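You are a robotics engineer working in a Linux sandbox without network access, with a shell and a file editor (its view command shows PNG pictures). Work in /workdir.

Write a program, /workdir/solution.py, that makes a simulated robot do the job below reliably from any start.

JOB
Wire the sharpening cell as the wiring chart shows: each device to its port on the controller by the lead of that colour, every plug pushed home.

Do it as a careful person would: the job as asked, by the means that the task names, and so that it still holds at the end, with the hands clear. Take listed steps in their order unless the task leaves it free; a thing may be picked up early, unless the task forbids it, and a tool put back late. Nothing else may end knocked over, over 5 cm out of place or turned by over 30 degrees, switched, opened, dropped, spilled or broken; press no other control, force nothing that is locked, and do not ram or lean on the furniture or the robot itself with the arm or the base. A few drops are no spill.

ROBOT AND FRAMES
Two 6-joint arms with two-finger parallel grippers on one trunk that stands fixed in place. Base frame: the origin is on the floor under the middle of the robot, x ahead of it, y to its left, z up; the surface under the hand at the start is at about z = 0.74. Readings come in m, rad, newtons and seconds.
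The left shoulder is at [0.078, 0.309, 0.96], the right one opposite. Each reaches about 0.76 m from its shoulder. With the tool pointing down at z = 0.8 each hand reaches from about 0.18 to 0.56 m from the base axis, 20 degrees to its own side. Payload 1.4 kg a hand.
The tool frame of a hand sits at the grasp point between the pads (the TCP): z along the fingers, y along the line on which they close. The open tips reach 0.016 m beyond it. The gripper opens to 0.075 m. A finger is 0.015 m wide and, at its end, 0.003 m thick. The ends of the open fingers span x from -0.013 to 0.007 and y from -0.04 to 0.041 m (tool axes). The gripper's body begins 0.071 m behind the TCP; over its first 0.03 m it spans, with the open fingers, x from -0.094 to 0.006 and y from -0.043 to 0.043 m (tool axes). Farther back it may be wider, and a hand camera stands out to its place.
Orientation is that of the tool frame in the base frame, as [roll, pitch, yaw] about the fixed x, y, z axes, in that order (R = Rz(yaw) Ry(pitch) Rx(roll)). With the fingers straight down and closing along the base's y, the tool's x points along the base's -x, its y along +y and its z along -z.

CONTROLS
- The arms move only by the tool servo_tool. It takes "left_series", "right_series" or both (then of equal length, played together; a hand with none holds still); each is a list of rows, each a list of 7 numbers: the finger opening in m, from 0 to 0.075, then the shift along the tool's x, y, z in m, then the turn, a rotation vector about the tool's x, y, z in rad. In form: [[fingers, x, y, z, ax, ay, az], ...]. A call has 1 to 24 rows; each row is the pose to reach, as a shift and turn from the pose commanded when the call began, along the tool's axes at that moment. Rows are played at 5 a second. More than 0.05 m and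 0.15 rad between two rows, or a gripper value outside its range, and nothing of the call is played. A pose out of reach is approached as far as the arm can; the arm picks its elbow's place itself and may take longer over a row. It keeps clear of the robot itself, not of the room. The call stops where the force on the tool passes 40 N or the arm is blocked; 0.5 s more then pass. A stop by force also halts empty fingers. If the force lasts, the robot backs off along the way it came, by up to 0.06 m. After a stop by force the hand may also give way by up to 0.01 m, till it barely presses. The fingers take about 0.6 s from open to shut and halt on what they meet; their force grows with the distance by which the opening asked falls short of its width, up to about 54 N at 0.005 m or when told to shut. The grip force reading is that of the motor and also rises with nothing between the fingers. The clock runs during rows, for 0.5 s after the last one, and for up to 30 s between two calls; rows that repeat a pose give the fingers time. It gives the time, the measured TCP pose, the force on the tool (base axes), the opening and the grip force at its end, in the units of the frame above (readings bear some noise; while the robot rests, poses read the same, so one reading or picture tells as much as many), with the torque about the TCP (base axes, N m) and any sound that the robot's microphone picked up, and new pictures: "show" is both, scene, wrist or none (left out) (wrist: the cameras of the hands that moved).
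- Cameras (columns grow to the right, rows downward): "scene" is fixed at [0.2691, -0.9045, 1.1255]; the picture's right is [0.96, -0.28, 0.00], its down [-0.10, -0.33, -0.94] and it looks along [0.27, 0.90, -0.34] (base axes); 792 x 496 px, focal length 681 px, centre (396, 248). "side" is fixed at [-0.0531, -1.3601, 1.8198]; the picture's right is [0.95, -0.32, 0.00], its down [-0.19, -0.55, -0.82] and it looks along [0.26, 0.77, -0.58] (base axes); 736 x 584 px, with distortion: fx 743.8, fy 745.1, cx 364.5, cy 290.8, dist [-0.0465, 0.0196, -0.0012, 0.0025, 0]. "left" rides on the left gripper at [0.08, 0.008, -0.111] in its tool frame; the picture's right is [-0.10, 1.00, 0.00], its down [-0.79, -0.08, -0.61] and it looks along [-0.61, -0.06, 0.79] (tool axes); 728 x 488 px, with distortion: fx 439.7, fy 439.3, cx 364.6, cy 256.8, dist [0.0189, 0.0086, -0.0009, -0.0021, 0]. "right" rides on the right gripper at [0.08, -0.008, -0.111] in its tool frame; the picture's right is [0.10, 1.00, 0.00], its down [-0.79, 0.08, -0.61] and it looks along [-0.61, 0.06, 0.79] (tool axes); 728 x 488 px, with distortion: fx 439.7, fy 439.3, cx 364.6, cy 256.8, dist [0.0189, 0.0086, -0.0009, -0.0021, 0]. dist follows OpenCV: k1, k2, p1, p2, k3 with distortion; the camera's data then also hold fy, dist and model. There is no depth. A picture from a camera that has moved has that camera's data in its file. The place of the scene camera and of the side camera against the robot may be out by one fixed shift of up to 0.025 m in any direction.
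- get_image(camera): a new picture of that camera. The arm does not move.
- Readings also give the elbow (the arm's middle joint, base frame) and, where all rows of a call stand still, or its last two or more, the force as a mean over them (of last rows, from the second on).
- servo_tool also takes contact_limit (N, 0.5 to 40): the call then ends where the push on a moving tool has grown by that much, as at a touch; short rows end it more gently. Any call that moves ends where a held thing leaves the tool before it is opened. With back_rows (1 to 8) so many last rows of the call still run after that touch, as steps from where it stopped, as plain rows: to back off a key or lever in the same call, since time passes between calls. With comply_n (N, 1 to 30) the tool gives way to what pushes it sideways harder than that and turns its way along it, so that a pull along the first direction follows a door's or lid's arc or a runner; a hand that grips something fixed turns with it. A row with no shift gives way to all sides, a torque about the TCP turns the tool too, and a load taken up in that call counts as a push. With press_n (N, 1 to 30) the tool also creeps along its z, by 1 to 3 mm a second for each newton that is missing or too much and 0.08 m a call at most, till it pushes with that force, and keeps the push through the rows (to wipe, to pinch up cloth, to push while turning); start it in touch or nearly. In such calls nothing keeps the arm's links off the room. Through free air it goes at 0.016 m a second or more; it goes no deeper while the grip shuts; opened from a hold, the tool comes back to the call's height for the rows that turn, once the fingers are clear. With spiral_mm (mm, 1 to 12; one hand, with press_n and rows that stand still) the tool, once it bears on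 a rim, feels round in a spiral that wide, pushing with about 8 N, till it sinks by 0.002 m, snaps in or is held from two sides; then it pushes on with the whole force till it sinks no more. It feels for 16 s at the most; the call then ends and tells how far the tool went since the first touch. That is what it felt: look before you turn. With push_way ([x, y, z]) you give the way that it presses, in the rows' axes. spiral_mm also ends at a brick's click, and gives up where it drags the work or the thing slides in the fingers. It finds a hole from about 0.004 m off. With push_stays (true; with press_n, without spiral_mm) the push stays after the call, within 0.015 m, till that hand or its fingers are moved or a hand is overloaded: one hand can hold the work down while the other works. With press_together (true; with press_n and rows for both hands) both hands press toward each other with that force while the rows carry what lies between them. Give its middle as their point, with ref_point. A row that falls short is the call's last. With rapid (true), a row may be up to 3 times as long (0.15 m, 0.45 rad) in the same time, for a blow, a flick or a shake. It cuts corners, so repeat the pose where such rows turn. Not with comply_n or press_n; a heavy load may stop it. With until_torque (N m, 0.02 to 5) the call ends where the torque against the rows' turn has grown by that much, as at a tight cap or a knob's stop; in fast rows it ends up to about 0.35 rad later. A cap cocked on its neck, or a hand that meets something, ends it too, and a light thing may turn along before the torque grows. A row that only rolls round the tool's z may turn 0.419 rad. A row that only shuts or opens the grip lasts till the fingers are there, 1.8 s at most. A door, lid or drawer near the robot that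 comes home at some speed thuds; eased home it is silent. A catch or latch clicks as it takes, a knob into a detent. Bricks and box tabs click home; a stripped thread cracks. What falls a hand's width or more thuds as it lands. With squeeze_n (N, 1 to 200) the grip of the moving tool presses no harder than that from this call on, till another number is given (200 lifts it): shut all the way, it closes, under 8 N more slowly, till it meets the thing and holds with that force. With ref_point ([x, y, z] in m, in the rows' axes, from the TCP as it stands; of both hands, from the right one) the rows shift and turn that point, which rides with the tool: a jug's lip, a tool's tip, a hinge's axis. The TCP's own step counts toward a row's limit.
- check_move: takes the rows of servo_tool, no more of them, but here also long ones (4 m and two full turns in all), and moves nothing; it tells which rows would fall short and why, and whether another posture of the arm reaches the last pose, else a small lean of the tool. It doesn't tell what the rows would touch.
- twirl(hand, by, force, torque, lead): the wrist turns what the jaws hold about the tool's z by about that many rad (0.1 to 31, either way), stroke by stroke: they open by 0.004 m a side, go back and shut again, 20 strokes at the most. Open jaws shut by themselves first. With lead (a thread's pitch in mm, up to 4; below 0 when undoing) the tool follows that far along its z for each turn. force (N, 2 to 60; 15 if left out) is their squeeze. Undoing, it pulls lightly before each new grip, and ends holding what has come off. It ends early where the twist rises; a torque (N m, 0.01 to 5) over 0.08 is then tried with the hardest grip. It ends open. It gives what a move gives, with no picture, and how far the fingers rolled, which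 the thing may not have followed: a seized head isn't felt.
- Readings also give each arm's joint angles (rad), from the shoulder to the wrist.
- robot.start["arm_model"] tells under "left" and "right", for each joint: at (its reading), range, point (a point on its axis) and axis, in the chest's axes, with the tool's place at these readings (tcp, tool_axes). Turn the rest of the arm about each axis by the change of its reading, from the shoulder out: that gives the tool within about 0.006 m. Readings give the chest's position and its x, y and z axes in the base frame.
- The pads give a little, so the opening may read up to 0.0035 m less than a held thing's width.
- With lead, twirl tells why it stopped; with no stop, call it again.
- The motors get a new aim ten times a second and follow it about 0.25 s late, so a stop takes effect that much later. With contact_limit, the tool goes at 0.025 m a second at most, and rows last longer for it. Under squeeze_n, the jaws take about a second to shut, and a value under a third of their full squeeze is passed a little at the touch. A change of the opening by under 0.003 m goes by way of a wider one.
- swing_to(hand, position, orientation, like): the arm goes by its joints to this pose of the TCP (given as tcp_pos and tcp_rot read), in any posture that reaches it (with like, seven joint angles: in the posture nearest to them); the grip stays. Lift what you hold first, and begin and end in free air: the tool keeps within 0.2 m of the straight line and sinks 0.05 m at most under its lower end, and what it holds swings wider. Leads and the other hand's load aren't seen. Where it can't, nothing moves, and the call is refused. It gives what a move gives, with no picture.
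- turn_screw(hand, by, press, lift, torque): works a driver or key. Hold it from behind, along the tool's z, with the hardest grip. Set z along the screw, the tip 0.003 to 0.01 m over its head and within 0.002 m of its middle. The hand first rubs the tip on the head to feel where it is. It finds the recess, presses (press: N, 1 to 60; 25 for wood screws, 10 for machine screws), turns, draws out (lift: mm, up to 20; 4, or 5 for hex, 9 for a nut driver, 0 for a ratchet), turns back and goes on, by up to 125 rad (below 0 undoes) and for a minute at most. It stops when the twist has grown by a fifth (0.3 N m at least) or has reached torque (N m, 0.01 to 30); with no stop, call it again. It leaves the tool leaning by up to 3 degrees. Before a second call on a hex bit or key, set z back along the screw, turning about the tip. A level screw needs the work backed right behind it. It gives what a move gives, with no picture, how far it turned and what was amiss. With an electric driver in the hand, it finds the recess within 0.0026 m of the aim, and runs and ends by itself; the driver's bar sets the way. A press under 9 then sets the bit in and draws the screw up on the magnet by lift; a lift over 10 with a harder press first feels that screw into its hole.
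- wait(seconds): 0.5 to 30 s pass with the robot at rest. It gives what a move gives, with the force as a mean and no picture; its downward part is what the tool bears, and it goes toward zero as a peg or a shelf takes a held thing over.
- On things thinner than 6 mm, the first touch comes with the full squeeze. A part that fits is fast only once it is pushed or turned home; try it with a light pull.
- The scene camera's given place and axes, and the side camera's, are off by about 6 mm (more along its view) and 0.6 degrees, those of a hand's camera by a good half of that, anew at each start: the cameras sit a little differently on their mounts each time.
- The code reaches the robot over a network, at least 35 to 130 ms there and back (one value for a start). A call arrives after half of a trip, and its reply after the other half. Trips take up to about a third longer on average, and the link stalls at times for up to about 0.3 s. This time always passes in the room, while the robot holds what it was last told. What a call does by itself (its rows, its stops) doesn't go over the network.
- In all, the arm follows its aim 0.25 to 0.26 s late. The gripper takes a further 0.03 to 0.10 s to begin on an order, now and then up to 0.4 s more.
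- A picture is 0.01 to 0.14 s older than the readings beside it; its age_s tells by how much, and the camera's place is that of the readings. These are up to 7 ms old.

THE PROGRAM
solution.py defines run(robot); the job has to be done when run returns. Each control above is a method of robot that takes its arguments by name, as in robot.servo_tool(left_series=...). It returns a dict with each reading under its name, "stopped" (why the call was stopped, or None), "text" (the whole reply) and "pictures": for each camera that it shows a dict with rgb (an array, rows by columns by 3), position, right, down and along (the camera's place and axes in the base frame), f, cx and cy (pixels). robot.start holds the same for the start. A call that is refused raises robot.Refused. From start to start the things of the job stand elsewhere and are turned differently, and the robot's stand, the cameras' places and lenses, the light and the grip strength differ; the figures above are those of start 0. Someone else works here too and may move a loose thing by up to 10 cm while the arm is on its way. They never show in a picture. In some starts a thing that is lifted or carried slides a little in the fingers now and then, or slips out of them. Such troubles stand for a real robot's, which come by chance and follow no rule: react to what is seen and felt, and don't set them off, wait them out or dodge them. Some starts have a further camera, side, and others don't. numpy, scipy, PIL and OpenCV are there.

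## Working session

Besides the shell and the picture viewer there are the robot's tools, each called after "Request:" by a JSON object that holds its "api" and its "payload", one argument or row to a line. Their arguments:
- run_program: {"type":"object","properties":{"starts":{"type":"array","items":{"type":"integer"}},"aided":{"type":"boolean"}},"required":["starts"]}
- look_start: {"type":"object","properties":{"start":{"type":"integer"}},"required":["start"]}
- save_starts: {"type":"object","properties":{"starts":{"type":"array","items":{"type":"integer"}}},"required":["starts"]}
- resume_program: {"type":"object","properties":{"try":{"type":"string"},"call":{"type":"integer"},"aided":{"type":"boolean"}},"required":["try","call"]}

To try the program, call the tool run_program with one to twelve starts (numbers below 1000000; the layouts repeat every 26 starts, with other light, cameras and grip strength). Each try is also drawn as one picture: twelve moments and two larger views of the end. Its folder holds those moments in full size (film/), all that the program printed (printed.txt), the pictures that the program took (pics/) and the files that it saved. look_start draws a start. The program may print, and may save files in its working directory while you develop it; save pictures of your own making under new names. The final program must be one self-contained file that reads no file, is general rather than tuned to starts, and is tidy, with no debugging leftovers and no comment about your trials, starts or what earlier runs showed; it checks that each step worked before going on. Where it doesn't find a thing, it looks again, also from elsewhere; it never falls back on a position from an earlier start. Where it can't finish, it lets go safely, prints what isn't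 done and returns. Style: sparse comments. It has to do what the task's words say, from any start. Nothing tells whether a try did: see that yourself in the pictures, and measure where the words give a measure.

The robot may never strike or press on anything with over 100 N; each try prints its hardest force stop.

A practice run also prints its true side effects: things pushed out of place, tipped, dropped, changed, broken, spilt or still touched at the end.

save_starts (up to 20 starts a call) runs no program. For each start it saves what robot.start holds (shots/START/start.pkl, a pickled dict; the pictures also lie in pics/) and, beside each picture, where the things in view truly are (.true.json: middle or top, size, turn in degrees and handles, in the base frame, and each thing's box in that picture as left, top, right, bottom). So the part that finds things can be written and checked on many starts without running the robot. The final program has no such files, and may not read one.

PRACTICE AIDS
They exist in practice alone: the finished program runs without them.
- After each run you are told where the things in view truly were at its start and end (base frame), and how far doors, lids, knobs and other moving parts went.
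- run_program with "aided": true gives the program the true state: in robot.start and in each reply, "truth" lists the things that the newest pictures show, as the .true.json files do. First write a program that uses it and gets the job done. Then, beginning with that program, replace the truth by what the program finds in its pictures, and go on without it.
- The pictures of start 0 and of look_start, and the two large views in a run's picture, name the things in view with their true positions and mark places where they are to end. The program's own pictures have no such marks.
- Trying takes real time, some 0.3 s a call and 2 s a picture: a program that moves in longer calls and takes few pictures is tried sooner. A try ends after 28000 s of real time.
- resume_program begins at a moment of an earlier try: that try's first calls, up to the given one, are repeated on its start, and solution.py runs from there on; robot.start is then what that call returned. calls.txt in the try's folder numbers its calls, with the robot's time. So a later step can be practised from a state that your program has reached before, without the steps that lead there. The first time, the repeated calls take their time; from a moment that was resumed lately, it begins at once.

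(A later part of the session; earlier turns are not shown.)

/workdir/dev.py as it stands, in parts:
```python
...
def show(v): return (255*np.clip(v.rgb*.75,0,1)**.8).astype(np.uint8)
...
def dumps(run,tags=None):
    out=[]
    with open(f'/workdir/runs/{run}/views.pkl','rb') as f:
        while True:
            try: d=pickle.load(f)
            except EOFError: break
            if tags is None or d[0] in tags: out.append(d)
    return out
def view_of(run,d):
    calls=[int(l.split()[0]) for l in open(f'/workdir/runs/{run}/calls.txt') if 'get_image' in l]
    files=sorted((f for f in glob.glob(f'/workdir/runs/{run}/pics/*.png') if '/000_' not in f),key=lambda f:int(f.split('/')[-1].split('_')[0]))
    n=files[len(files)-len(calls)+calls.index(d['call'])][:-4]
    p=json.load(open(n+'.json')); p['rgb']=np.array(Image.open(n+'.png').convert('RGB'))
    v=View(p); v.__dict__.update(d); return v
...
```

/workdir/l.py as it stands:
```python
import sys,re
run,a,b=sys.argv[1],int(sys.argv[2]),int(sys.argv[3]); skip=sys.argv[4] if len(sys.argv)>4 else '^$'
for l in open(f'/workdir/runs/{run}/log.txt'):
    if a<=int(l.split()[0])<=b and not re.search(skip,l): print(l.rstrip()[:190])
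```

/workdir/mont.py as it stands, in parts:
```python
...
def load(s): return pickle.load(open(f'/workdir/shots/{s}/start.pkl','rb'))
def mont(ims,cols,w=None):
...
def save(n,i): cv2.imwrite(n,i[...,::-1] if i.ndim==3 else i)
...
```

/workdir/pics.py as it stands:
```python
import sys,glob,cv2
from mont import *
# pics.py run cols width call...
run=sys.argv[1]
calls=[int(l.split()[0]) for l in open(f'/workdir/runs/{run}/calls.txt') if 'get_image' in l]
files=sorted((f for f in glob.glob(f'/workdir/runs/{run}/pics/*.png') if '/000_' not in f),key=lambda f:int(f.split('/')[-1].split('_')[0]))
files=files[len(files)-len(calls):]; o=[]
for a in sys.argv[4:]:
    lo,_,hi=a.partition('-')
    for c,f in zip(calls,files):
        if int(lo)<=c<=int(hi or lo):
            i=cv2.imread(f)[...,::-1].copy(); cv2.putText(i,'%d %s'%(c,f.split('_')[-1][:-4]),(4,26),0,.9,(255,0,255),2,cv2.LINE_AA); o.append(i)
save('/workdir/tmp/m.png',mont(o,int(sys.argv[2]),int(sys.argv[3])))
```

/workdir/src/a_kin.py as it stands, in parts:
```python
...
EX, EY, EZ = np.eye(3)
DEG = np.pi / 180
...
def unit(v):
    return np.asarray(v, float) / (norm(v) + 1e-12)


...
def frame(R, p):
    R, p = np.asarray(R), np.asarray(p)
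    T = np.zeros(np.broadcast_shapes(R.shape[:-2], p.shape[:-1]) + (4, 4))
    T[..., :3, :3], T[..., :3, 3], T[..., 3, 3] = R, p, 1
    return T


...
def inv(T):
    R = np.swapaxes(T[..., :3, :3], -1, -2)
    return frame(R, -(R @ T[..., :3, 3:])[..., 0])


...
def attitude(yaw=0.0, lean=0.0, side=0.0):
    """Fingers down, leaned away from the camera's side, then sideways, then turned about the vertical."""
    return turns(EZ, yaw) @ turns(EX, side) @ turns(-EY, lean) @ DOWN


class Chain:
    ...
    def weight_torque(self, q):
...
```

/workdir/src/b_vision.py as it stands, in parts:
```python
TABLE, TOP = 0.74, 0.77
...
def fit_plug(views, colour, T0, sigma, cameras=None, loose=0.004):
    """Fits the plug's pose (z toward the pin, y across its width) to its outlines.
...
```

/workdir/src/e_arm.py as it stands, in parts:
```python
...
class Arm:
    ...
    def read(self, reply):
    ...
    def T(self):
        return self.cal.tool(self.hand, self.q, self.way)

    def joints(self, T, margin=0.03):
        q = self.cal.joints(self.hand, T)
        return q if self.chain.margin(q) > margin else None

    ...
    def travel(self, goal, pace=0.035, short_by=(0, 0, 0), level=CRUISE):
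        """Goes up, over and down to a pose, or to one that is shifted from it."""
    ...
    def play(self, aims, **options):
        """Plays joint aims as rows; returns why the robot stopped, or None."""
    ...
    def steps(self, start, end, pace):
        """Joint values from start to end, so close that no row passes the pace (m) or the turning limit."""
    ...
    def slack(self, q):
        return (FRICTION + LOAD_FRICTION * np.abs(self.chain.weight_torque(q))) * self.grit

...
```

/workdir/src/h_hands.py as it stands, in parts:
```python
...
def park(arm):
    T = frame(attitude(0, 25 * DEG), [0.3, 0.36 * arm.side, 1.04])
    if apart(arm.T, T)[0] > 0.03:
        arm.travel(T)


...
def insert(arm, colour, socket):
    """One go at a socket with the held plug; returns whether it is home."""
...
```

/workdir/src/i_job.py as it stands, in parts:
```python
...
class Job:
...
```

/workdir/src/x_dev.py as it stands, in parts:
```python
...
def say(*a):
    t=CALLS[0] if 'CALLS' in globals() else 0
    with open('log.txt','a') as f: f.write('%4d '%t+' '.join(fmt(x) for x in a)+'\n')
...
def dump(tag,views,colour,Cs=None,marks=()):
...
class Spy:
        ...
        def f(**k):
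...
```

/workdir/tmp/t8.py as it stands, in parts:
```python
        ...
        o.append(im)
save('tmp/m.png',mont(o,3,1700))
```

```bash
cd /workdir && cat > tmp/t9.py <<'E'
import sys,re; sys.path.insert(0,'/workdir')
from dev import *
for s in sys.argv[1:]:
    run='030_start'+s; L=open(f'runs/{run}/log.txt').read().splitlines()
    for tag,c,_,(d,) in dumps(run,['low']):
        v=view_of(run,d); v.blocks=np.zeros((0,5)); P0=v.T@v.fitted
        ray=unit(P0[:3,3]-v.T[:3,3]); B=frame(np.c_[unit(np.cross(ray,EZ)),np.cross(ray,unit(np.cross(ray,EZ))),ray],np.zeros(3))
        P,a,b=fit_plug([v],c,inv(B)@P0,[.004,.004,.02,.05,.05,.1],[inv(B)@v.T]); P=B@P
        k=[i for i,l in enumerate(L) if int(l.split()[0])==d['call'] and ' low ' in l][0]
        nxt=' '.join(L[k+1:k+5]); offs=re.findall(r'off (-?\d+\.\d)',nxt); tz=re.search(r'TRUE \(\S+ \S+ (\S+)\)',L[k]); tz=float(tz.group(1)) if tz else np.nan
        gap=re.search(r'shut.*?\] (\S+)',nxt)
        print(s,d['call'],c[0],d['hand'][0],'q2 %.2f'%d['q'][2],'z %.1f'%((P0[2,3]-TABLE)*1e3),'true %.1f'%((P0[2,3]-TABLE)*1e3-tz),'free %.1f'%((P[2,3]-TABLE)*1e3),'a %.2f'%a,'off',offs[:1],offs[2:3],gap and gap.group(1))
E
python3 tmp/t9.py 15 17 10 9 2 | cut -c1-100
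```

```text
15 42 b l q2 1.17 z 4.6 true 5.0 free 0.5 a 1.00 off ['4.5'] [] 0.0003
15 59 b l q2 1.28 z 4.6 true 5.0 free -0.5 a 0.98 off ['4.1'] [] 0.0001
15 76 b l q2 1.16 z 4.5 true 5.0 free -0.4 a 0.98 off ['4.4'] [] 0
15 120 b l q2 1.14 z 4.3 true 5.0 free -1.2 a 0.95 off ['4.2'] [] 0.0002
15 140 b l q2 1.17 z 4.4 true 5.0 free -0.4 a 0.98 off ['4.2'] [] 0.0105
15 156 b l q2 1.05 z 4.6 true 5.0 free -0.8 a 0.98 off ['2.7'] [] 0
15 207 b l q2 1.18 z 4.3 true 5.0 free -0.7 a 0.88 off ['4.0'] [] 0.0001
15 227 y r q2 1.15 z 6.3 true 6.0 free 3.9 a 1.00 off ['1.7'] ['2.0'] 0.012
15 301 y l q2 0.81 z 6.1 true 6.0 free 3.7 a 1.00 off ['-5.2'] ['-6.2'] 0.0117
15 364 g r q2 1.47 z 6.3 true 6.0 free 3.0 a 1.00 off ['3.0'] ['2.8'] 0.0118
15 438 g r q2 1.60 z 6.3 true 6.9 free 4.1 a 1.00 off ['0.9'] ['1.0'] 0.012
15 527 g l q2 1.02 z 36.4 true 37.0 free 33.5 a 0.69 off [] [] None
15 562 g l q2 1.05 z 36.4 true 37.0 free 33.7 a 0.55 off ['1.7'] ['1.9'] 0.012
15 663 r r q2 1.18 z 6.2 true 6.0 free 2.9 a 1.00 off ['-1.2'] ['-1.4'] 0.0116
15 747 r r q2 1.62 z 6.3 true 7.0 free 3.9 a 1.00 off ['0.8'] ['0.6'] 0.012
17 42 b l q2 1.15 z 4.3 true 5.0 free -0.5 a 0.97 off ['4.3'] [] 0
17 61 b l q2 1.04 z 4.7 true 5.0 free 1.1 a 0.96 off ['3.8'] [] 0.0001
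17 78 b l q2 1.09 z 4.3 true 5.0 free -2.0 a 0.95 off ['4.4'] [] 0
17 115 b l q2 1.19 z 4.6 true 5.0 free 0.9 a 1.00 off ['2.5'] ['2.3'] 0.0157
17 192 b l q2 1.03 z 5.9 true 5.0 free 4.9 a 1.00 off ['1.7'] ['3.0'] 0.0158
17 279 r r q2 1.17 z 6.4 true 6.0 free 5.5 a 1.00 off ['1.9'] ['1.8'] 0.012
17 364 r r q2 1.04 z 6.4 true 7.0 free 4.3 a 1.00 off ['0.5'] ['0.4'] 0.0117
17 469 g r q2 1.17 z 6.3 true 5.9 free 4.8 a 1.00 off ['2.3'] ['1.4'] 0.0118
17 542 g r q2 1.02 z 6.4 true 6.0 free 5.7 a 1.00 off ['5.8'] ['6.8'] 0.012
17 653 y l q2 1.08 z 6.1 true 6.0 free 2.9 a 1.00 off ['1.9'] ['-0.2'] 0.0121
17 809 y r q2 1.38 z 25.1 true 24.7 free 23.1 a 1.00 off [] [] None
17 864 y r q2 1.34 z 26.1 true 24.7 free 23.1 a 0.95 off [] [] None
17 894 y r q2 1.16 z 20.2 true 19.3 free 20.2 a 0.86 off [] [] None
17 939 y r q2 2.13 z 38.3 true 38.3 free 41.5 a 0.70 off ['2.3'] [] 0.0123
17 971 y r q2 1.57 z 16.2 true 13.9 free 16.7 a 1.00 off [] [] None
10 43 y l q2 1.07 z 8.9 true 5.6 free 16.2 a 0.89 off ['-1.0'] ['-0.8'] 0.0118
10 194 y r q2 1.12 z 8.0 true 9.1 free 8.3 a 1.00 off ['2.5'] ['2.6'] 0.0121
10 266 g l q2 1.14 z 6.3 true 6.0 free 2.7 a 0.92 off ['2.3'] ['2.5'] 0.0118
10 342 g r q2 1.22 z 8.2 true 9.0 free 8.0 a 1.00 off ['3.7'] ['4.1'] 0.0117
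10 406 b l q2 1.10 z 5.0 true 5.0 free 5.4 a 1.00 off ['2.4'] ['3.0'] 0.0159
10 532 b l q2 1.23 z 13.9 true 6.9 free 6.6 a 0.98 off ['-0.6'] [] 0
10 550 b l q2 1.15 z 5.1 true 7.0 free 6.9 a 0.98 off ['2.2'] ['3.0'] 0.0157
10 646 r r q2 1.05 z 6.5 true 6.0 free 8.4 a 1.00 off ['1.7'] ['2.3'] 0.0116
10 728 r r q2 1.01 z 6.7 true 7.0 free 8.0 a 1.00 off ['-0.6'] ['-0.1'] 0.0118
10 753 r l q2 1.31 z 9.2 true 9.8 free 6.6 a 0.98 off ['5.3'] [] 0.0001
10 776 r l q2 1.08 z 9.3 true 9.9 free 6.6 a 0.98 off ['5.0'] [] 0
10 820 r r q2 1.07 z 8.2 true 7.9 free 9.0 a 1.00 off ['-0.4'] ['-0.5'] 0.0119
9 42 g r q2 1.15 z 6.3 true 6.0 free 4.2 a 0.80 off ['2.7'] ['2.8'] 0.0121
9 115 g l q2 0.98 z 8.3 true 9.0 free 6.7 a 0.87 off ['6.1'] ['5.9'] 0.0119
9 232 y l q2 1.32 z 6.4 true 5.9 free 8.4 a 1.00 off ['2.7'] ['3.3'] 0.0116
9 310 y l q2 0.94 z 7.3 true 8.0 free 5.3 a 1.00 off ['0.8'] ['0.7'] 0.0122
9 389 b l q2 1.04 z 4.5 true 5.0 free 1.1 a 0.98 off ['3.1'] ['3.9'] 0.0156
9 494 b l q2 1.40 z 5.3 true 5.0 free 7.8 a 1.00 off ['3.7'] ['4.4'] 0.0157
9 605 r r q2 1.27 z 6.5 true 6.0 free 7.3 a 1.00 off ['2.3'] ['2.7'] 0.0119
9 679 r r q2 1.23 z 10.5 true 11.9 free 11.1 a 1.00 off ['-0.3'] ['-1.1'] 0.0118
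2 44 y l q2 1.09 z 6.1 true 5.9 free 2.2 a 1.00 off ['2.2'] ['4.3'] 0.0116
2 113 y r q2 0.95 z 7.7 true 8.0 free 6.3 a 1.00 off ['1.7'] ['2.9'] 0.0119
2 184 g r q2 1.11 z 6.4 true 6.0 free 6.8 a 0.88 off ['3.2'] ['2.4'] 0.0117
2 265 g l q2 1.28 z 12.6 true 7.8 free 3.7 a 0.93 off ['0.0'] [] 0
2 285 g l q2 1.02 z 8.3 true 9.1 free 5.8 a 0.96 off ['0.2'] ['0.2'] 0.0118
2 366 b l q2 1.21 z 4.6 true 5.0 free -0.3 a 0.98 off ['3.1'] [] 0
2 384 b l q2 1.17 z 4.9 true 5.0 free 3.6 a 1.00 off ['3.9'] ['4.0'] 0.0157
2 462 b l q2 0.98 z 5.1 true 5.0 free 6.5 a 1.00 off ['0.1'] ['0.7'] 0.0159
2 555 r r q2 1.20 z 6.5 true 6.0 free 6.3 a 1.00 off ['2.1'] ['0.0'] 0.0119
2 624 r r q2 1.02 z 6.7 true 6.0 free 8.3 a 1.00 off ['2.4'] ['2.3'] 0.0119
2 694 r l q2 1.15 z 8.4 true 10.0 free 13.2 a 0.46 off [] [] None
2 713 r l q2 1.10 z 14.7 true 9.3 free 18.0 a 1.00 off [] [] None
2 750 r r q2 1.09 z 6.7 true 7.0 free 8.8 a 0.92 off ['-5.3'] ['-6.0'] 0.012
2 818 r r q2 1.09 z 16.9 true 9.0 free 26.9 a 0.85 off ['1.0'] [] 0.0001
2 839 r r q2 1.13 z 9.5 true 9.0 free 28.0 a 0.51 off [] [] None
2 872 r r q2 1.12 z 6.4 true 7.0 free 5.4 a 0.97 off ['-0.9'] ['-1.0'] 0.0123
```

```bash
cd /workdir && for s in 8 12 13 16 18; do echo == $s; grep -B6 -E "RETAKE.*did not meet" runs/030_start$s/log.txt | grep -E " (meet|take|at) " | grep -v RETAKE | sed 's/TRUE.*//; s/off 0.0 y 0.0//; s/off -0.0 y -\?0.0//' | cut -c1-125 | head -16; done; cat runs/030_start12/calls.txt | sed -n '655,697p' | cut -c1-110
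```

```text
== 8
 636 meet right 1.97 (0.465 -0.105 0.902) (-0.473 -0.871 -0.134) [phi 20.0 psi 90 s -5.5 ] q2 1.47 1.24
 649 take (-0.9 2.7 -0.9) 1.56 0.57 0 
 658 take (1.0 0.3 0.2) 0.39 0.46 0 
 666 at (1.7 4.7 0.9) giver moved 0.81
1271 meet right 1.96 (0.412 -0.249 0.928) (-0.973 -0.198 -0.121) [phi -120.0 psi -90 s 11.5 ] q2 1.56 1.21
1285 take (2.8 -3.3 -0.7) 1.48 0.77 0.008772 
1293 take (0.6 1.8 -2.1) 0.22 0.76 0.008621 
1301 at (-1.1 -4.1 1.5) giver moved 1.34
== 12
 405 meet right 2.30 (0.407 -0.062 0.944) (0.980 0.200 0.010) [phi 20.0 psi -90 s -5.5 ] q2 1.25 1.98
 419 take (-1.5 -2.4 0.5) 2.06 0.86 0.007519 
 427 take (-0.2 1.3 1.7) 0.57 0.85 0.007634 
 435 at (2.0 3.8 -0.1) giver moved 0.63
 666 meet left 3.77 (0.559 0.171 0.894) (0.148 0.900 -0.410) [phi 20.0 psi -90 s -5.0 ] q2 1.32 1.24
 679 take (5.9 -7.0 7.0) 3.39 0.57 0.03922 
 688 take (6.7 -1.5 10.6) 3.57 0.68 0.04854 
 696 at (6.6 -3.4 17.5) giver moved 15.19
 701 meet left 5.32 (0.480 0.175 0.914) (-0.457 0.889 -0.023) [phi 30.0 psi -90 s -5.0 ] q2 1.48 1.28
 709 take (10.1 6.1 8.1) 4.59 0.87 0 
 712 take (2.4 -0.4 2.4) 1.63 0.87 0 
 720 at (3.3 -0.5 9.1) giver moved 6.69
 725 meet left 6.00 (0.527 0.114 0.886) (-0.254 0.819 -0.514) [phi 30.0 psi -90 s -5.0 ] q2 1.49 1.27
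 734 take (7.0 -4.7 6.8) 5.67 0.74 0.05714 
 738 take (1.0 0.2 2.7) 0.90 0.78 0.05769 
 746 at (0.2 1.7 9.5) giver moved 10.05
== 13
 990 meet right 1.70 (0.440 -0.206 0.925) (0.799 0.546 0.251) [phi -105.0 psi 90 s 11.5 ] q2 1.81 1.31
1000 take (0.2 0.1 -1.2) 0.60 0.61 0 
1005 take (-0.184 -0.476 -0.348) 0.17 0.58 0 
1013 at (-2.2 -0.6 8.9) giver moved 8.13
1018 meet right 1.62 (0.499 -0.186 0.956) (0.813 0.574 0.099) [phi -105.0 psi 90 s 11.5 ] q2 1.61 1.37
1029 take (-1.3 4.5 -1.1) 1.90 0.67 0 
1032 take (-0.322 -0.405 0.565) 1.29 0.63 0 
1040 at (-0.1 0.5 10.3) giver moved 9.33
== 16
 786 meet right 5.01 (0.433 -0.102 0.915) (-0.683 -0.687 -0.246) [phi 30.0 psi 90 s -7.5 ] q2 1.78 1.25
 792 take (-4.8 0.4 -1.9) 3.08 0.59 0 
 794 take (-0.2 0.8 1.4) 0.72 0.60 0 
 802 at (2.7 4.4 2.1) giver moved 1.64
 807 meet right 5.00 (0.500 -0.169 0.941) (-0.290 -0.953 -0.085) [phi 25.0 psi 90 s -7.5 ] q2 1.32 1.35
 820 take (-4.7 4.2 -1.9) 2.40 0.53 0 
 829 take (-0.7 0.5 2.2) 0.85 0.54 0.008696 
 837 at (2.0 2.5 3.6) giver moved 3.25
== 18
 145 meet left 2.82 (0.527 -0.065 0.962) (0.673 0.611 -0.416) [phi 25.0 psi 0 s -5.5 ] q2 1.43 2.35
 150 take (0.9 2.5 0.8) 0.83 0.73 0 
 153 take (1.5 -0.3 1.0) 0.88 0.77 0 
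 155 at (-0.3 1.4 5.6) giver moved 5.51
 323 meet left 2.07 (0.410 0.114 0.942) (0.106 0.973 -0.202) [phi 30.0 psi -90 s -5.5 ] q2 1.51 2.22
 336 take (0.153 0.677 -0.313) 2.15 0.56 0.008929 
 345 take (3.5 -2.6 8.4) 3.16 0.65 0.01802 
 353 at (17.4 14.2 17.7) giver moved 14.21
 722 meet left 4.11 (0.442 0.212 0.919) (0.229 -0.831 0.507) [phi -150.0 psi -90 s 11.0 ] q2 1.46 1.30
 732 take (-1.2 -3.8 -2.0) 3.72 0.55 0 
 741 take (0.0 1.0 -0.6) 0.99 0.57 0 
 749 at (0.9 -5.9 1.2) giver moved 2.58
 754 meet left 3.96 (0.381 0.234 0.930) (0.204 -0.527 0.825) [phi -135.0 psi -90 s 11.0 ] q2 2.63 1.53
 767 take (-3.3 -0.3 -2.7) 3.66 0.57 0 
 776 take (2.2 0.3 1.0) 0.61 0.50 0 
 784 at (10.8 -6.4 -0.5) giver moved 1.35
655 886.5 s servo_tool
656 887.5 s servo_tool
657 888.5 s servo_tool
658 889.5 s servo_tool
659 890.4 s servo_tool
660 891.4 s servo_tool
661 892.8 s servo_tool
662 893.8 s servo_tool
663 894.9 s servo_tool
664 896.5 s servo_tool
665 898.2 s servo_tool
666 898.3 s get_image
667 902.6 s servo_tool
668 903.8 s servo_tool
669 903.9 s get_image
670 908.3 s servo_tool
671 909.7 s servo_tool
672 910.9 s servo_tool
673 911.9 s servo_tool
674 912.9 s servo_tool
675 913.9 s servo_tool
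676 914.9 s servo_tool
677 915.9 s servo_tool
678 916.8 s servo_tool
679 916.9 s get_image
680 918.7 s servo_tool
681 919.7 s servo_tool
682 920.7 s servo_tool
683 921.7 s servo_tool
684 922.7 s servo_tool
685 923.7 s servo_tool
686 924.7 s servo_tool
687 925.7 s servo_tool
688 925.8 s get_image
689 928.0 s servo_tool
690 929.0 s servo_tool
691 930.0 s servo_tool
692 931.0 s servo_tool
693 932.0 s servo_tool
694 933.0 s servo_tool
695 934.0 s servo_tool
696 935.0 s servo_tool
697 936.2 s servo_tool
```

```bash
cd /workdir && python3 - <<'E'
import sys; sys.path.insert(0,'/workdir')
from dev import *
o=[]
for s,calls in ((8,(658,1293)),(12,(427,688,712,738)),(13,(1005,1032)),(16,(794,829)),(18,(153,345,741,776,1357,1392))):
    run='030_start%d'%s
    for d in dumps(run,['take']):
        if any(abs(d[3][0]['call']-c)<=(0 if c<1300 else 4) for c in calls):
            v=view_of(run,d[3][0]); im=np.ascontiguousarray(show(v)[60:480,130:600]); cv2.putText(im,'%d/%d'%(s,d[3][0]['call']),(4,26),0,.9,(255,0,255),2,cv2.LINE_AA); o.append(im)
save('tmp/m.png',mont(o,4,1600))
E
```

```text
(no output)
```

View /workdir/tmp/m.png

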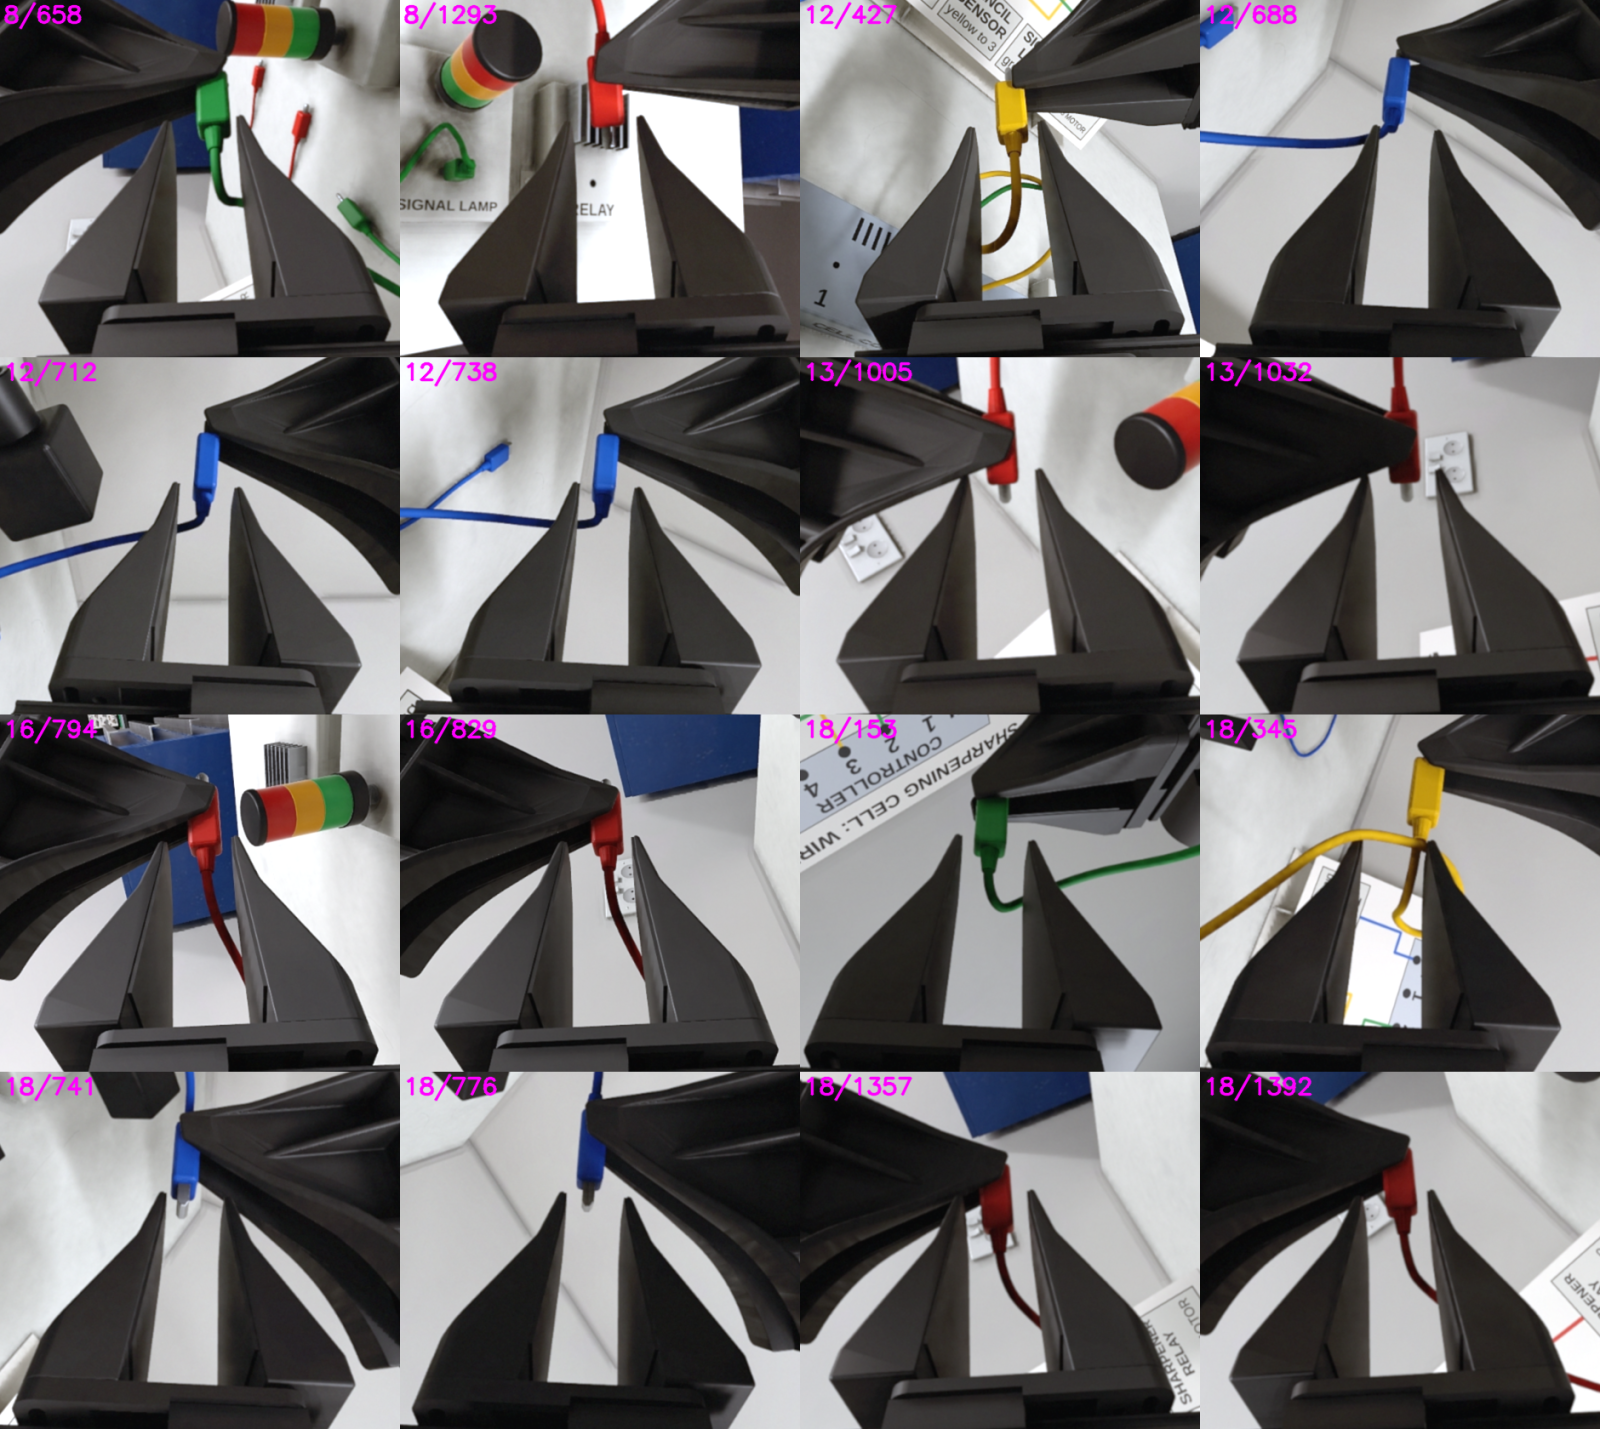

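```bash
cd /workdir && python3 l.py 030_start18 1430 1560 'in hand|hole' | sed 's/TRUE.*//' | cut -c1-260; echo; python3 l.py 030_start8 690 800 'in hand|hole' | sed 's/TRUE.*//' | cut -c1-260; ls runs/030_start18 | grep -v "^d0\|^d1\|^s0\|^s1"; ls runs/030_start18/s*.pkl | xargs -n1 basename | tr '\n' ' '
```

```text
1435 at (-1.4 0.4 -1.2) giver moved 1.80
1436 shut left [phi 35.9 psi 90 s -5.7 off 0.6 y 0.4] 0.012 None
1441 insert red MOTOR left 3.27 q2 0.99
1462 lower -4.6,-3.1,3.6 -6.6,-4.4,3.3 -6.4,-4.7,3.2 -5.1,-3.7,3.2 -5.2,-3.5,3.7 -4.8,-4.2,3.4 -4.4,-4.5,2.7 -6.1,-7.0,3.1 -6.3,-6.9,2.8 -6.1,-6.9,3.0 -4.7,-5.7,2.3 -6.0,-6.8,2.9 -5.8,-7.0,2
1480 lower -6.3,-3.5,1.8 -6.7,-4.7,0.1 -6.9,-5.0,-0.3 -6.9,-4.8,-0.2 -4.1,-5.6,-1.0 -5.4,-8.0,-0.3 -5.7,-7.8,-0.5 -4.6,-6.3,-0.8 -5.9,-7.2,-0.3 -5.4,-5.3,-0.8 -6.1,-6.5,-0.4 -7.1,-6.7,-0.8 T
1486 push 4:-1.9 8:-3.2 11:-4.3 14:-5.6 relaxed 0.25 False 
1504 lower -7.2,-5.4,5.6 -6.2,-4.3,2.0 -5.5,-4.0,0.7 -4.5,-5.3,-0.1 -4.5,-5.6,-0.3 -5.7,-5.4,-0.7 -7.4,-7.3,-0.2 -7.6,-7.4,-0.4 -5.7,-6.0,-0.7 -6.5,-7.0,-0.3 -5.0,-6.1,-0.9 -6.5,-7.8,-0.5 -6
1510 push 4:-1.9 8:-3.3 11:-4.4 14:-5.4 relaxed 0.67 False 
1528 lower -2.8,-3.6,3.8 -1.3,-4.2,3.4 -4.9,-4.2,4.0 -13.0,-9.4,1.2 -5.8,-3.5,1.3 -7.2,-4.1,0.0 -8.9,-5.3,-0.2 -4.5,-5.6,0.4 -5.2,-6.9,0.0 -5.6,-4.0,-0.3 -7.1,-4.8,0.1 -6.2,-4.2,-0.5 -9.3,-7
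1534 push 4:-1.9 8:-3.3 11:-4.5 14:-5.9 relaxed 0.14 False 
1535 insert red MOTOR left 3.59 q2 1.45
1553 lower -2.2,-1.8,6.1 -2.2,-1.9,6.0 -2.6,-1.7,5.3 -4.8,-2.4,1.9 -3.2,-3.3,1.9 -3.0,-3.2,1.7 -1.6,-2.3,1.8 -3.4,-3.8,1.6 -3.3,-4.0,1.6 -1.9,-2.7,1.6 -3.3,-3.7,1.7 

 696 at (-1.0 1.2 -0.5) giver moved 0.97
 697 shut left [phi 27.3 psi 89 s -4.6 off 0.4 y 1.2] 0.0124 None
 703 insert green 2 left 0.20 q2 1.74
 715 lower -1.9,0.9,0.6 -1.1,0.3,-1.1 -0.9,0.2,-1.4 -0.8,0.2,-1.3 -0.7,0.3,-1.4 
 730 lower -2.0,1.6,1.8 -2.7,1.2,0.3 -2.6,1.3,0.2 -2.4,1.3,-0.0 -2.2,1.4,-0.1 -2.2,1.3,-0.2 -2.4,1.3,-0.1 -2.3,1.6,-0.1 -2.5,1.2,-0.1 
 736 push 4:-1.1 8:-1.9 11:-2.4 14:-3.1 relaxed 0.34 False 
 749 lower 0.1,-0.4,1.7 -0.7,-0.4,0.3 -0.7,-0.2,0.1 -0.8,-0.1,-0.1 -0.9,-0.2,-0.1 -0.9,-0.2,-0.2 -0.9,-0.2,-0.2 -0.5,0.0,-0.2 
 755 push 4:-1.0 8:-1.9 11:-2.2 14:-3.0 relaxed 0.58 False 
 765 lower -0.9,-0.0,2.4 -0.9,-0.6,-0.0 -0.9,-0.5,-0.4 -0.5,-0.2,-0.6 -0.7,-0.3,-0.5 
 774 push 4:-1.2 8:-2.3 11:-3.0 14:-9.6 17:-10.8 20:-11.4 24:-17.3 relaxed -7.18 False 
 775 insert green 2 left 0.83 q2 1.49
 795 lower -0.2,-1.6,3.5 1.0,-3.0,-0.4 1.5,-3.0,-0.7 1.6,-2.9,-0.7 1.5,-3.2,-0.8 1.6,-3.1,-0.9 1.5,-3.2,-1.1 1.7,-3.1,-0.8 1.4,-3.0,-1.1 1.6,-2.8,-1.1 1.5,-3.0,-1.2 1.1,-1.9,-0.1 0.5,-2.0,-1
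calls.txt
film
film.png
log.txt
pics
printed.txt
solution.py
views.pkl
s0033.pkl s0067.pkl s0108.pkl s0183.pkl s0217.pkl s0235.pkl s0274.pkl s0306.pkl s0379.pkl s0388.pkl s0484.pkl s0533.pkl s0629.pkl s0695.pkl s0831.pkl s0974.pkl s1005.pkl s1066.pkl s1255.pkl s1304.pkl s1441.pkl 
```

```bash
cd /workdir && cat build.py; cat > tmp/y_fric.py <<'E'
def run(robot):
    robot=Spy(robot); job=Job(robot); out=[]
    for a in job.arms: park(a)
    for a in job.arms:
        s=a.side
        for x,y,yaw,lean,side in ((.40,.1,0,20,0),(.56,.1,0,30,0),(.45,-.05,-30,25,0),(.45,.1,-60,60,0),(.45,.1,0,20,-40),(.45,.15,0,20,40)):
            T=frame(attitude(s*yaw*DEG,lean*DEG,s*side*DEG),[x,s*y,.97])
            q=a.joints(T,.08)
            if q is None: say('skip'); continue
            try: a.travel(T)
            except Setback: say('skip2'); continue
            q=a.q.copy(); lags=[]
            for d in (.06,-.06):
                for k in (.5,1):
                    aim=q+d*k; a.play(a.steps(a.aim_q,aim,.01)+[aim])
                lags.append(a.aim_q-a.motors)
            a.grit[:]=1; m=a.slack(q)
            out.append((a.hand,q,lags[1],lags[0],m,a.chain.weight_torque(q)))
            say(a.hand[0],'back',lags[1]*1e3,'forth',lags[0]*1e3,'model',m[0]*1e3,m[1]*1e3)
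        park(a)
    pickle.dump(out,open('fric.pkl','wb'))
E
python3 build.py tmp/y_fric.py
```

```text
import sys,glob,re
final='--final' in sys.argv
files=[a for a in sys.argv[1:] if a[0]!='-']
files=sorted(glob.glob('/workdir/src/[a-w]_*.py'))+([] if final else ['/workdir/src/x_dev.py'])+files
s='\n\n'.join(open(f).read().rstrip('\n')+'\n' for f in files)
if final: s=''.join(l for l in s.splitlines(True) if not l.rstrip().endswith('#D'))
open('/workdir/solution.py','w').write(s)
```

Request:
{"api": "run_program", "payload": {
  "starts": [8,12,16,18,9],
  "aided": true
}}

```text
start 8: the program ran to its end; ended at 74 s after 34 calls; force stops 0; side effects: none; picture: runs/031_start8/film.png
truly, at the start (base frame, m): blue lead middle [0.641, 0.09, 0.744]; blue plug middle [0.592, 0.21, 0.745], turned -127.0 degrees; blue plug middle [0.523, 0.089, 0.745], turned -127.0 degrees; yellow lead middle [0.673, 0.082, 0.743]; yellow plug middle [0.56, 0.149, 0.746], turned -92.0 degrees; yellow plug middle [0.575, 0.006, 0.747], turned -86.0 degrees; green lead middle [0.639, -0.057, 0.743]; green plug middle [0.513, -0.045, 0.746], turned -61.0 degrees; green plug middle [0.58, -0.169, 0.746], turned -63.0 degrees; red lead middle [0.658, -0.376, 0.743]; red plug middle [0.562, -0.298, 0.746], turned -95.0 degrees; red plug middle [0.549, -0.437, 0.746], turned -95.0 degrees; door lever middle [0.139, 0.622, 1.021], turned to -0.0 degrees (shut 0.0, open 40.0)
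truly, at the end (base frame, m): blue lead middle [0.641, 0.09, 0.744]; blue plug middle [0.592, 0.21, 0.745], turned -127.0 degrees; blue plug middle [0.523, 0.089, 0.745], turned -127.0 degrees; yellow lead middle [0.673, 0.082, 0.743]; yellow plug middle [0.56, 0.149, 0.746], turned -92.0 degrees; yellow plug middle [0.575, 0.006, 0.747], turned -86.0 degrees; green lead middle [0.639, -0.057, 0.743]; green plug middle [0.513, -0.045, 0.746], turned -61.0 degrees; green plug middle [0.58, -0.169, 0.746], turned -63.0 degrees; red lead middle [0.658, -0.376, 0.743]; red plug middle [0.562, -0.298, 0.746], turned -95.0 degrees; red plug middle [0.549, -0.437, 0.746], turned -95.0 degrees; door lever middle [0.139, 0.622, 1.021], turned to -0.0 degrees (shut 0.0, open 40.0)
truly, parts that move: door lever turns from 0 (shut) to 40 (open) degrees: -0 at the start, -0 to -0 on the way, -0 at the end

start 12: the program ran to its end; ended at 75 s after 34 calls; force stops 0; side effects: none; picture: runs/031_start12/film.png
truly, at the start (base frame, m): blue lead middle [0.723, 0.125, 0.742]; blue plug middle [0.637, 0.214, 0.745], turned -102.0 degrees; blue plug middle [0.609, 0.077, 0.745], turned -102.0 degrees; yellow lead middle [0.693, -0.033, 0.743]; yellow plug middle [0.58, 0.024, 0.746], turned -82.0 degrees; yellow plug middle [0.6, -0.114, 0.746], turned -82.0 degrees; green lead middle [0.627, -0.205, 0.743]; green plug middle [0.514, -0.148, 0.746], turned -83.0 degrees; green plug middle [0.531, -0.287, 0.746], turned -83.0 degrees; red lead middle [0.68, -0.394, 0.743]; red plug middle [0.556, -0.398, 0.746], turned -54.0 degrees; red plug middle [0.638, -0.511, 0.746], turned -54.0 degrees
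truly, at the end (base frame, m): blue lead middle [0.723, 0.125, 0.742]; blue plug middle [0.637, 0.214, 0.745], turned -102.0 degrees; blue plug middle [0.609, 0.077, 0.745], turned -102.0 degrees; yellow lead middle [0.693, -0.033, 0.743]; yellow plug middle [0.58, 0.024, 0.746], turned -82.0 degrees; yellow plug middle [0.6, -0.114, 0.746], turned -82.0 degrees; green lead middle [0.627, -0.205, 0.743]; green plug middle [0.514, -0.148, 0.746], turned -83.0 degrees; green plug middle [0.531, -0.287, 0.746], turned -83.0 degrees; red lead middle [0.68, -0.394, 0.743]; red plug middle [0.556, -0.398, 0.746], turned -54.0 degrees; red plug middle [0.638, -0.511, 0.746], turned -54.0 degrees

start 16: the program ran to its end; ended at 76 s after 34 calls; force stops 0; side effects: none; picture: runs/031_start16/film.png
truly, at the start (base frame, m): blue lead middle [0.667, 0.379, 0.742]; blue plug middle [0.561, 0.444, 0.745], turned -87.0 degrees; blue plug middle [0.568, 0.304, 0.745], turned -87.0 degrees; yellow lead middle [0.652, 0.138, 0.743]; yellow plug middle [0.529, 0.163, 0.746], turned -67.0 degrees; yellow plug middle [0.582, 0.033, 0.746], turned -66.0 degrees; green lead middle [0.659, 0.083, 0.744]; green plug middle [0.535, 0.091, 0.746], turned -61.0 degrees; green plug middle [0.603, -0.031, 0.746], turned -58.0 degrees; red lead middle [0.656, -0.147, 0.743]; red plug middle [0.535, -0.12, 0.746], turned -69.0 degrees; red plug middle [0.587, -0.25, 0.746], turned -69.0 degrees
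truly, at the end (base frame, m): blue lead middle [0.667, 0.379, 0.742]; blue plug middle [0.561, 0.444, 0.745], turned -87.0 degrees; blue plug middle [0.568, 0.304, 0.745], turned -87.0 degrees; yellow lead middle [0.652, 0.138, 0.743]; yellow plug middle [0.529, 0.163, 0.746], turned -67.0 degrees; yellow plug middle [0.582, 0.033, 0.746], turned -66.0 degrees; green lead middle [0.659, 0.083, 0.744]; green plug middle [0.535, 0.091, 0.746], turned -61.0 degrees; green plug middle [0.603, -0.031, 0.746], turned -58.0 degrees; red lead middle [0.656, -0.147, 0.743]; red plug middle [0.535, -0.12, 0.746], turned -69.0 degrees; red plug middle [0.587, -0.25, 0.746], turned -69.0 degrees; door lever middle [0.139, 0.672, 1.021], turned to -0.0 degrees (shut 0.0, open 40.0)
truly, parts that move: door lever turns from 0 (shut) to 40 (open) degrees: -0 at the start, -0 to -0 on the way, -0 at the end

start 18: the program ran to its end; ended at 76 s after 34 calls; force stops 0; side effects: none; picture: runs/031_start18/film.png
truly, at the start (base frame, m): blue lead middle [0.647, 0.319, 0.742]; blue plug middle [0.556, 0.403, 0.745], turned -99.0 degrees; blue plug middle [0.535, 0.265, 0.745], turned -99.0 degrees; yellow lead middle [0.705, 0.058, 0.744]; yellow plug middle [0.646, 0.116, 0.746], turned -113.0 degrees; yellow plug middle [0.59, -0.012, 0.746], turned -113.0 degrees; green lead middle [0.68, -0.183, 0.743]; green plug middle [0.634, -0.066, 0.746], turned -125.0 degrees; green plug middle [0.554, -0.18, 0.746], turned -125.0 degrees; red lead middle [0.69, -0.35, 0.743]; red plug middle [0.605, -0.26, 0.746], turned -103.0 degrees; red plug middle [0.574, -0.396, 0.746], turned -103.0 degrees
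truly, at the end (base frame, m): blue lead middle [0.647, 0.319, 0.742]; blue plug middle [0.556, 0.403, 0.745], turned -99.0 degrees; blue plug middle [0.535, 0.265, 0.745], turned -99.0 degrees; yellow lead middle [0.705, 0.058, 0.744]; yellow plug middle [0.646, 0.116, 0.746], turned -113.0 degrees; yellow plug middle [0.59, -0.012, 0.746], turned -113.0 degrees; green lead middle [0.68, -0.183, 0.743]; green plug middle [0.634, -0.066, 0.746], turned -125.0 degrees; green plug middle [0.554, -0.18, 0.746], turned -125.0 degrees; red lead middle [0.69, -0.35, 0.743]; red plug middle [0.605, -0.26, 0.746], turned -103.0 degrees; red plug middle [0.574, -0.396, 0.746], turned -103.0 degrees; door lever middle [0.139, 0.622, 1.021], turned to -0.0 degrees (shut 0.0, open 40.0)
truly, parts that move: door lever turns from 0 (shut) to 40 (open) degrees: -0 at the start, -0 to -0 on the way, -0 at the end

start 9: the program ran to its end; ended at 76 s after 34 calls; force stops 0; side effects: none; picture: runs/031_start9/film.png
truly, at the start (base frame, m): blue lead middle [0.711, 0.321, 0.742]; blue plug middle [0.588, 0.334, 0.745], turned -62.0 degrees; blue plug middle [0.654, 0.211, 0.745], turned -62.0 degrees; yellow lead middle [0.652, 0.005, 0.743]; yellow plug middle [0.607, 0.123, 0.746], turned -125.0 degrees; yellow plug middle [0.526, 0.009, 0.746], turned -126.0 degrees; green lead middle [0.714, -0.12, 0.744]; green plug middle [0.621, -0.034, 0.746], turned -86.0 degrees; green plug middle [0.631, -0.174, 0.746], turned -86.0 degrees; red lead middle [0.664, -0.252, 0.743]; red plug middle [0.545, -0.218, 0.746], turned -72.0 degrees; red plug middle [0.588, -0.351, 0.746], turned -72.0 degrees
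truly, at the end (base frame, m): blue lead middle [0.711, 0.321, 0.742]; blue plug middle [0.588, 0.334, 0.745], turned -62.0 degrees; blue plug middle [0.654, 0.211, 0.745], turned -62.0 degrees; yellow lead middle [0.652, 0.005, 0.743]; yellow plug middle [0.607, 0.123, 0.746], turned -125.0 degrees; yellow plug middle [0.526, 0.009, 0.746], turned -126.0 degrees; green lead middle [0.714, -0.12, 0.744]; green plug middle [0.621, -0.034, 0.746], turned -86.0 degrees; green plug middle [0.631, -0.174, 0.746], turned -86.0 degrees; red lead middle [0.664, -0.252, 0.743]; red plug middle [0.545, -0.218, 0.746], turned -72.0 degrees; red plug middle [0.588, -0.351, 0.746], turned -72.0 degrees; door lever middle [0.139, 0.622, 1.021], turned to -0.0 degrees (shut 0.0, open 40.0)
truly, parts that move: door lever turns from 0 (shut) to 40 (open) degrees: -0 at the start, -0 to -0 on the way, -0 at the end
```

```bash
cd /workdir && python3 - <<'E'
import pickle,numpy as np
np.set_printoptions(precision=0,suppress=True,linewidth=200,formatter={'float':lambda x:'%4.0f'%x})
for s in (9,8,12,16,18):
    D=pickle.load(open(f'runs/031_start{s}/fric.pkl','rb'))
    for h in ('left','right'):
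        d=[x for x in D if x[0]==h]
        b=np.array([x[2] for x in d])*1e3; f=np.array([x[3] for x in d])*1e3; m=np.array([x[4] for x in d])*1e3
        print(s,h[0],len(d),'back',b.mean(0),'forth',f.mean(0),'model',m[:,0].mean(0),m[:,1].mean(0))
E
grep -c skip runs/031_start8/log.txt
```

```text
9 l 3 back [  -6  -21  -17  -16  -15   -7] forth [   3   20    9   15   12    7] model [ -10  -23  -16  -16  -14  -11] [   9   17   13   13   14   10]
9 r 3 back [  -7  -21  -14  -16  -15   -9] forth [   7   12   14   12   16   12] model [ -10  -23  -16  -16  -14  -11] [   9   17   13   13   14   10]
8 l 3 back [  -7  -24  -15  -17  -15  -11] forth [   5   15   12   14   11    9] model [ -10  -23  -16  -16  -14  -11] [   9   17   13   13   14   10]
8 r 3 back [  -7  -19  -19  -13  -14  -12] forth [   6   16   11   12   12   12] model [ -10  -23  -16  -16  -14  -11] [   9   17   13   13   14   10]
12 l 3 back [  -7  -22  -17  -16  -16   -8] forth [   7   21    3   17   12    9] model [ -10  -23  -16  -16  -14  -11] [   9   17   13   13   14   10]
12 r 3 back [  -7  -23  -16  -16  -14   -8] forth [   7   20    9   16   13    8] model [ -10  -23  -16  -16  -14  -11] [   9   17   13   13   14   10]
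16 l 3 back [  -7  -23  -14  -18  -14   -8] forth [   8   16   12   13   14   11] model [ -10  -23  -16  -16  -14  -11] [   9   17   13   13   14   10]
16 r 3 back [  -5  -19  -18  -19  -11   -9] forth [   7   14   13   17   11   12] model [ -10  -23  -16  -16  -14  -11] [   9   17   13   13   14   10]
18 l 3 back [  -5  -24  -13  -21  -10   -6] forth [   5   18   10   13   11    8] model [ -10  -23  -16  -16  -14  -11] [   9   17   13   13   14   10]
18 r 3 back [  -5  -23  -11  -21  -11   -9] forth [   7   15   14   13   12   11] model [ -10  -23  -16  -16  -14  -11] [   9   17   13   13   14   10]
6
```

```bash
cd /workdir && grep -h " ! " runs/030*/log.txt | grep -v snap | sed 's/^ *[0-9]* *! //; s/row [0-9]*/row N/g; s/left hand\|right hand/H/g' | cut -c1-330 | sort | uniq -c | sort -rn | head -20; python3 l.py 030_start14 816 957 'option|fit|find|again' | sed 's/TRUE.*//' | cut -c1-150
```

```text
      6 servo_tool stopped in row N (H): the arm was blocked; the commanded pose is now the measured one {}
      6 servo_tool None {'H out of reac': "row N (row N: the arm would meet the robot's body; short by 0.012 m and 0.087 rad)"}
      4 servo_tool None {'H out of reac': "row N (row N: the arm would meet the robot's body; short by 0.005 m and 0.0 rad)"}
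      3 servo_tool stopped in row N (H): the force on the tool passed its limit at 40 N (the readings are from after the stop); the commanded pose is now the measured one {}
      3 servo_tool None {'H out of reac': "row N (row N: the arm would meet the robot's body; short by 0.02 m and 0.087 rad)"}
      3 servo_tool None {'H out of reac': "row N (row N: the arm would meet the robot's body; short by 0.011 m and 0.087 rad)"}
      3 servo_tool None {'H out of reac': "row N (row N: the arm would meet the robot's body; short by 0.006 m and 0.0 rad)"}
      2 servo_tool None {'H out of reac': "row N (row N: the arm would meet the robot's body; short by 0.013 m and 0.087 rad)"}
      2 servo_tool None {'H out of reac': "row N (row N: the arm would meet the robot's body; short by 0.007 m and 0.0 rad)"}
      2 servo_tool None {'H out of reac': "row N (row N: the arm would meet the robot's body; short by 0.004 m and 0.0 rad)"}
      1 servo_tool stopped in row N (H): the held thing left the tool; the commanded pose is now the measured one {}
      1 servo_tool stopped in row N (H): the held thing left the tool; the commanded pose is now the measured one {'heard': 'thud'}
      1 servo_tool stopped in row N (H): the arm was blocked; the commanded pose is now the measured one {'heard': 'pop'}
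      1 servo_tool stopped in row N (H): the arm was blocked (hand on something outside); the commanded pose is now the measured one {}
      1 servo_tool None {'heard': 'thud, thud, thud'}
      1 servo_tool None {'heard': 'thud'}
      1 servo_tool None {'heard': 'pop'}
      1 servo_tool None {'H out of reach': "row N (row N: the arm would meet the robot's body; short by 0.016 m and 0.017 rad)"}
      1 servo_tool None {'H out of reach': "row N (row N: the arm would meet the robot's body; short by 0.004 m and 0.035 rad)"}
      1 servo_tool None {'H out of reac': 'row N (row N: the arm would meet the other arm; short by 0.03 m and 0.122 rad)'}
 816 SETBACK blue the blue plug is not between the fingers
 816 lay down (0.537 -0.023 0.781) 3.16
 843 plan blue CAM 4.08 (0.405 -0.277 0.771) (0.067 -0.243 -0.968) right rear
 843 aim 2.51 [phi 40.0 psi 90 s -7.0 off 0.0 y -1.6] skew -13.00 tilt -1.57 q2 2.48
 845 SETBACK blue the blue plug is no longer where it was
 857 shift blue (0.405 -0.277 0.771) 1256 255 3.11
 862 tow right (0.455 -0.250 0.813) (-0.210 0.180 -0.299) gap 0.003
 862 tow to (0.337 0.003 0.767) 3.86
 885 plan blue CAM 4.74 (0.461 -0.244 0.751) (0.549 0.805 -0.226) right front
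 885 aim 3.36 [phi -85.0 psi 105 s 11.0 off 0.0 y -2.5] skew 13.00 tilt -3.58 q2 1.13
 888 aim 3.02 [phi 115.0 psi -30 s 11.0 off 0.0 y 0.0] skew 4.189e-15 tilt -11.38 q2 1.18
 892 low (-2.3 1.9 0.2) 0.39 0.57 
 892 SETBACK blue the blue plug is no longer where it was
 902 plan blue CAM 8.26 (0.414 -0.275 0.759) (-0.045 0.661 -0.749) right rear
 902 aim 6.70 [phi 40.0 psi 180 s -7.0 off 0.0 y -3.1] skew -26.00 tilt 12.51 q2 2.23
 904 aim 11.48 [phi 70.0 psi -151 s -7.0 off -0.0 y 1.6] skew 13.00 tilt 2.40 q2 2.08
 915 low (3.7 -4.0 0.2) 0.12 0.08108 
 915 SETBACK blue the blue plug is no longer where it was
 926 plan blue CAM 10.96 (0.416 -0.275 0.758) (-0.210 0.690 -0.693) right rear
 926 aim 9.41 [phi -35.0 psi 15 s -7.0 off 0.0 y 1.6] skew 13.00 tilt 1.39 q2 1.83
 929 aim 8.35 [phi -35.0 psi 15 s -7.0 off -0.0 y 1.6] skew 13.00 tilt 2.40 q2 1.79
 938 low (-2.7 2.0 0.1) 0.47 0.07843 
 949 touch (1.6 -2.4 11.6)
 949 SETBACK blue the fingers do not get down to the blue plug
 956    ! servo_tool None {'right hand out of reac': "row 4 (row 4: the arm would meet the robot's body; short by 0.02 m and 0.087 rad)"}
 957 SETBACK blue the right arm was stopped on its way
```

```bash
cd /workdir && python3 pics.py 030_start14 4 1600 790-950
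```

```text
(no output)
```

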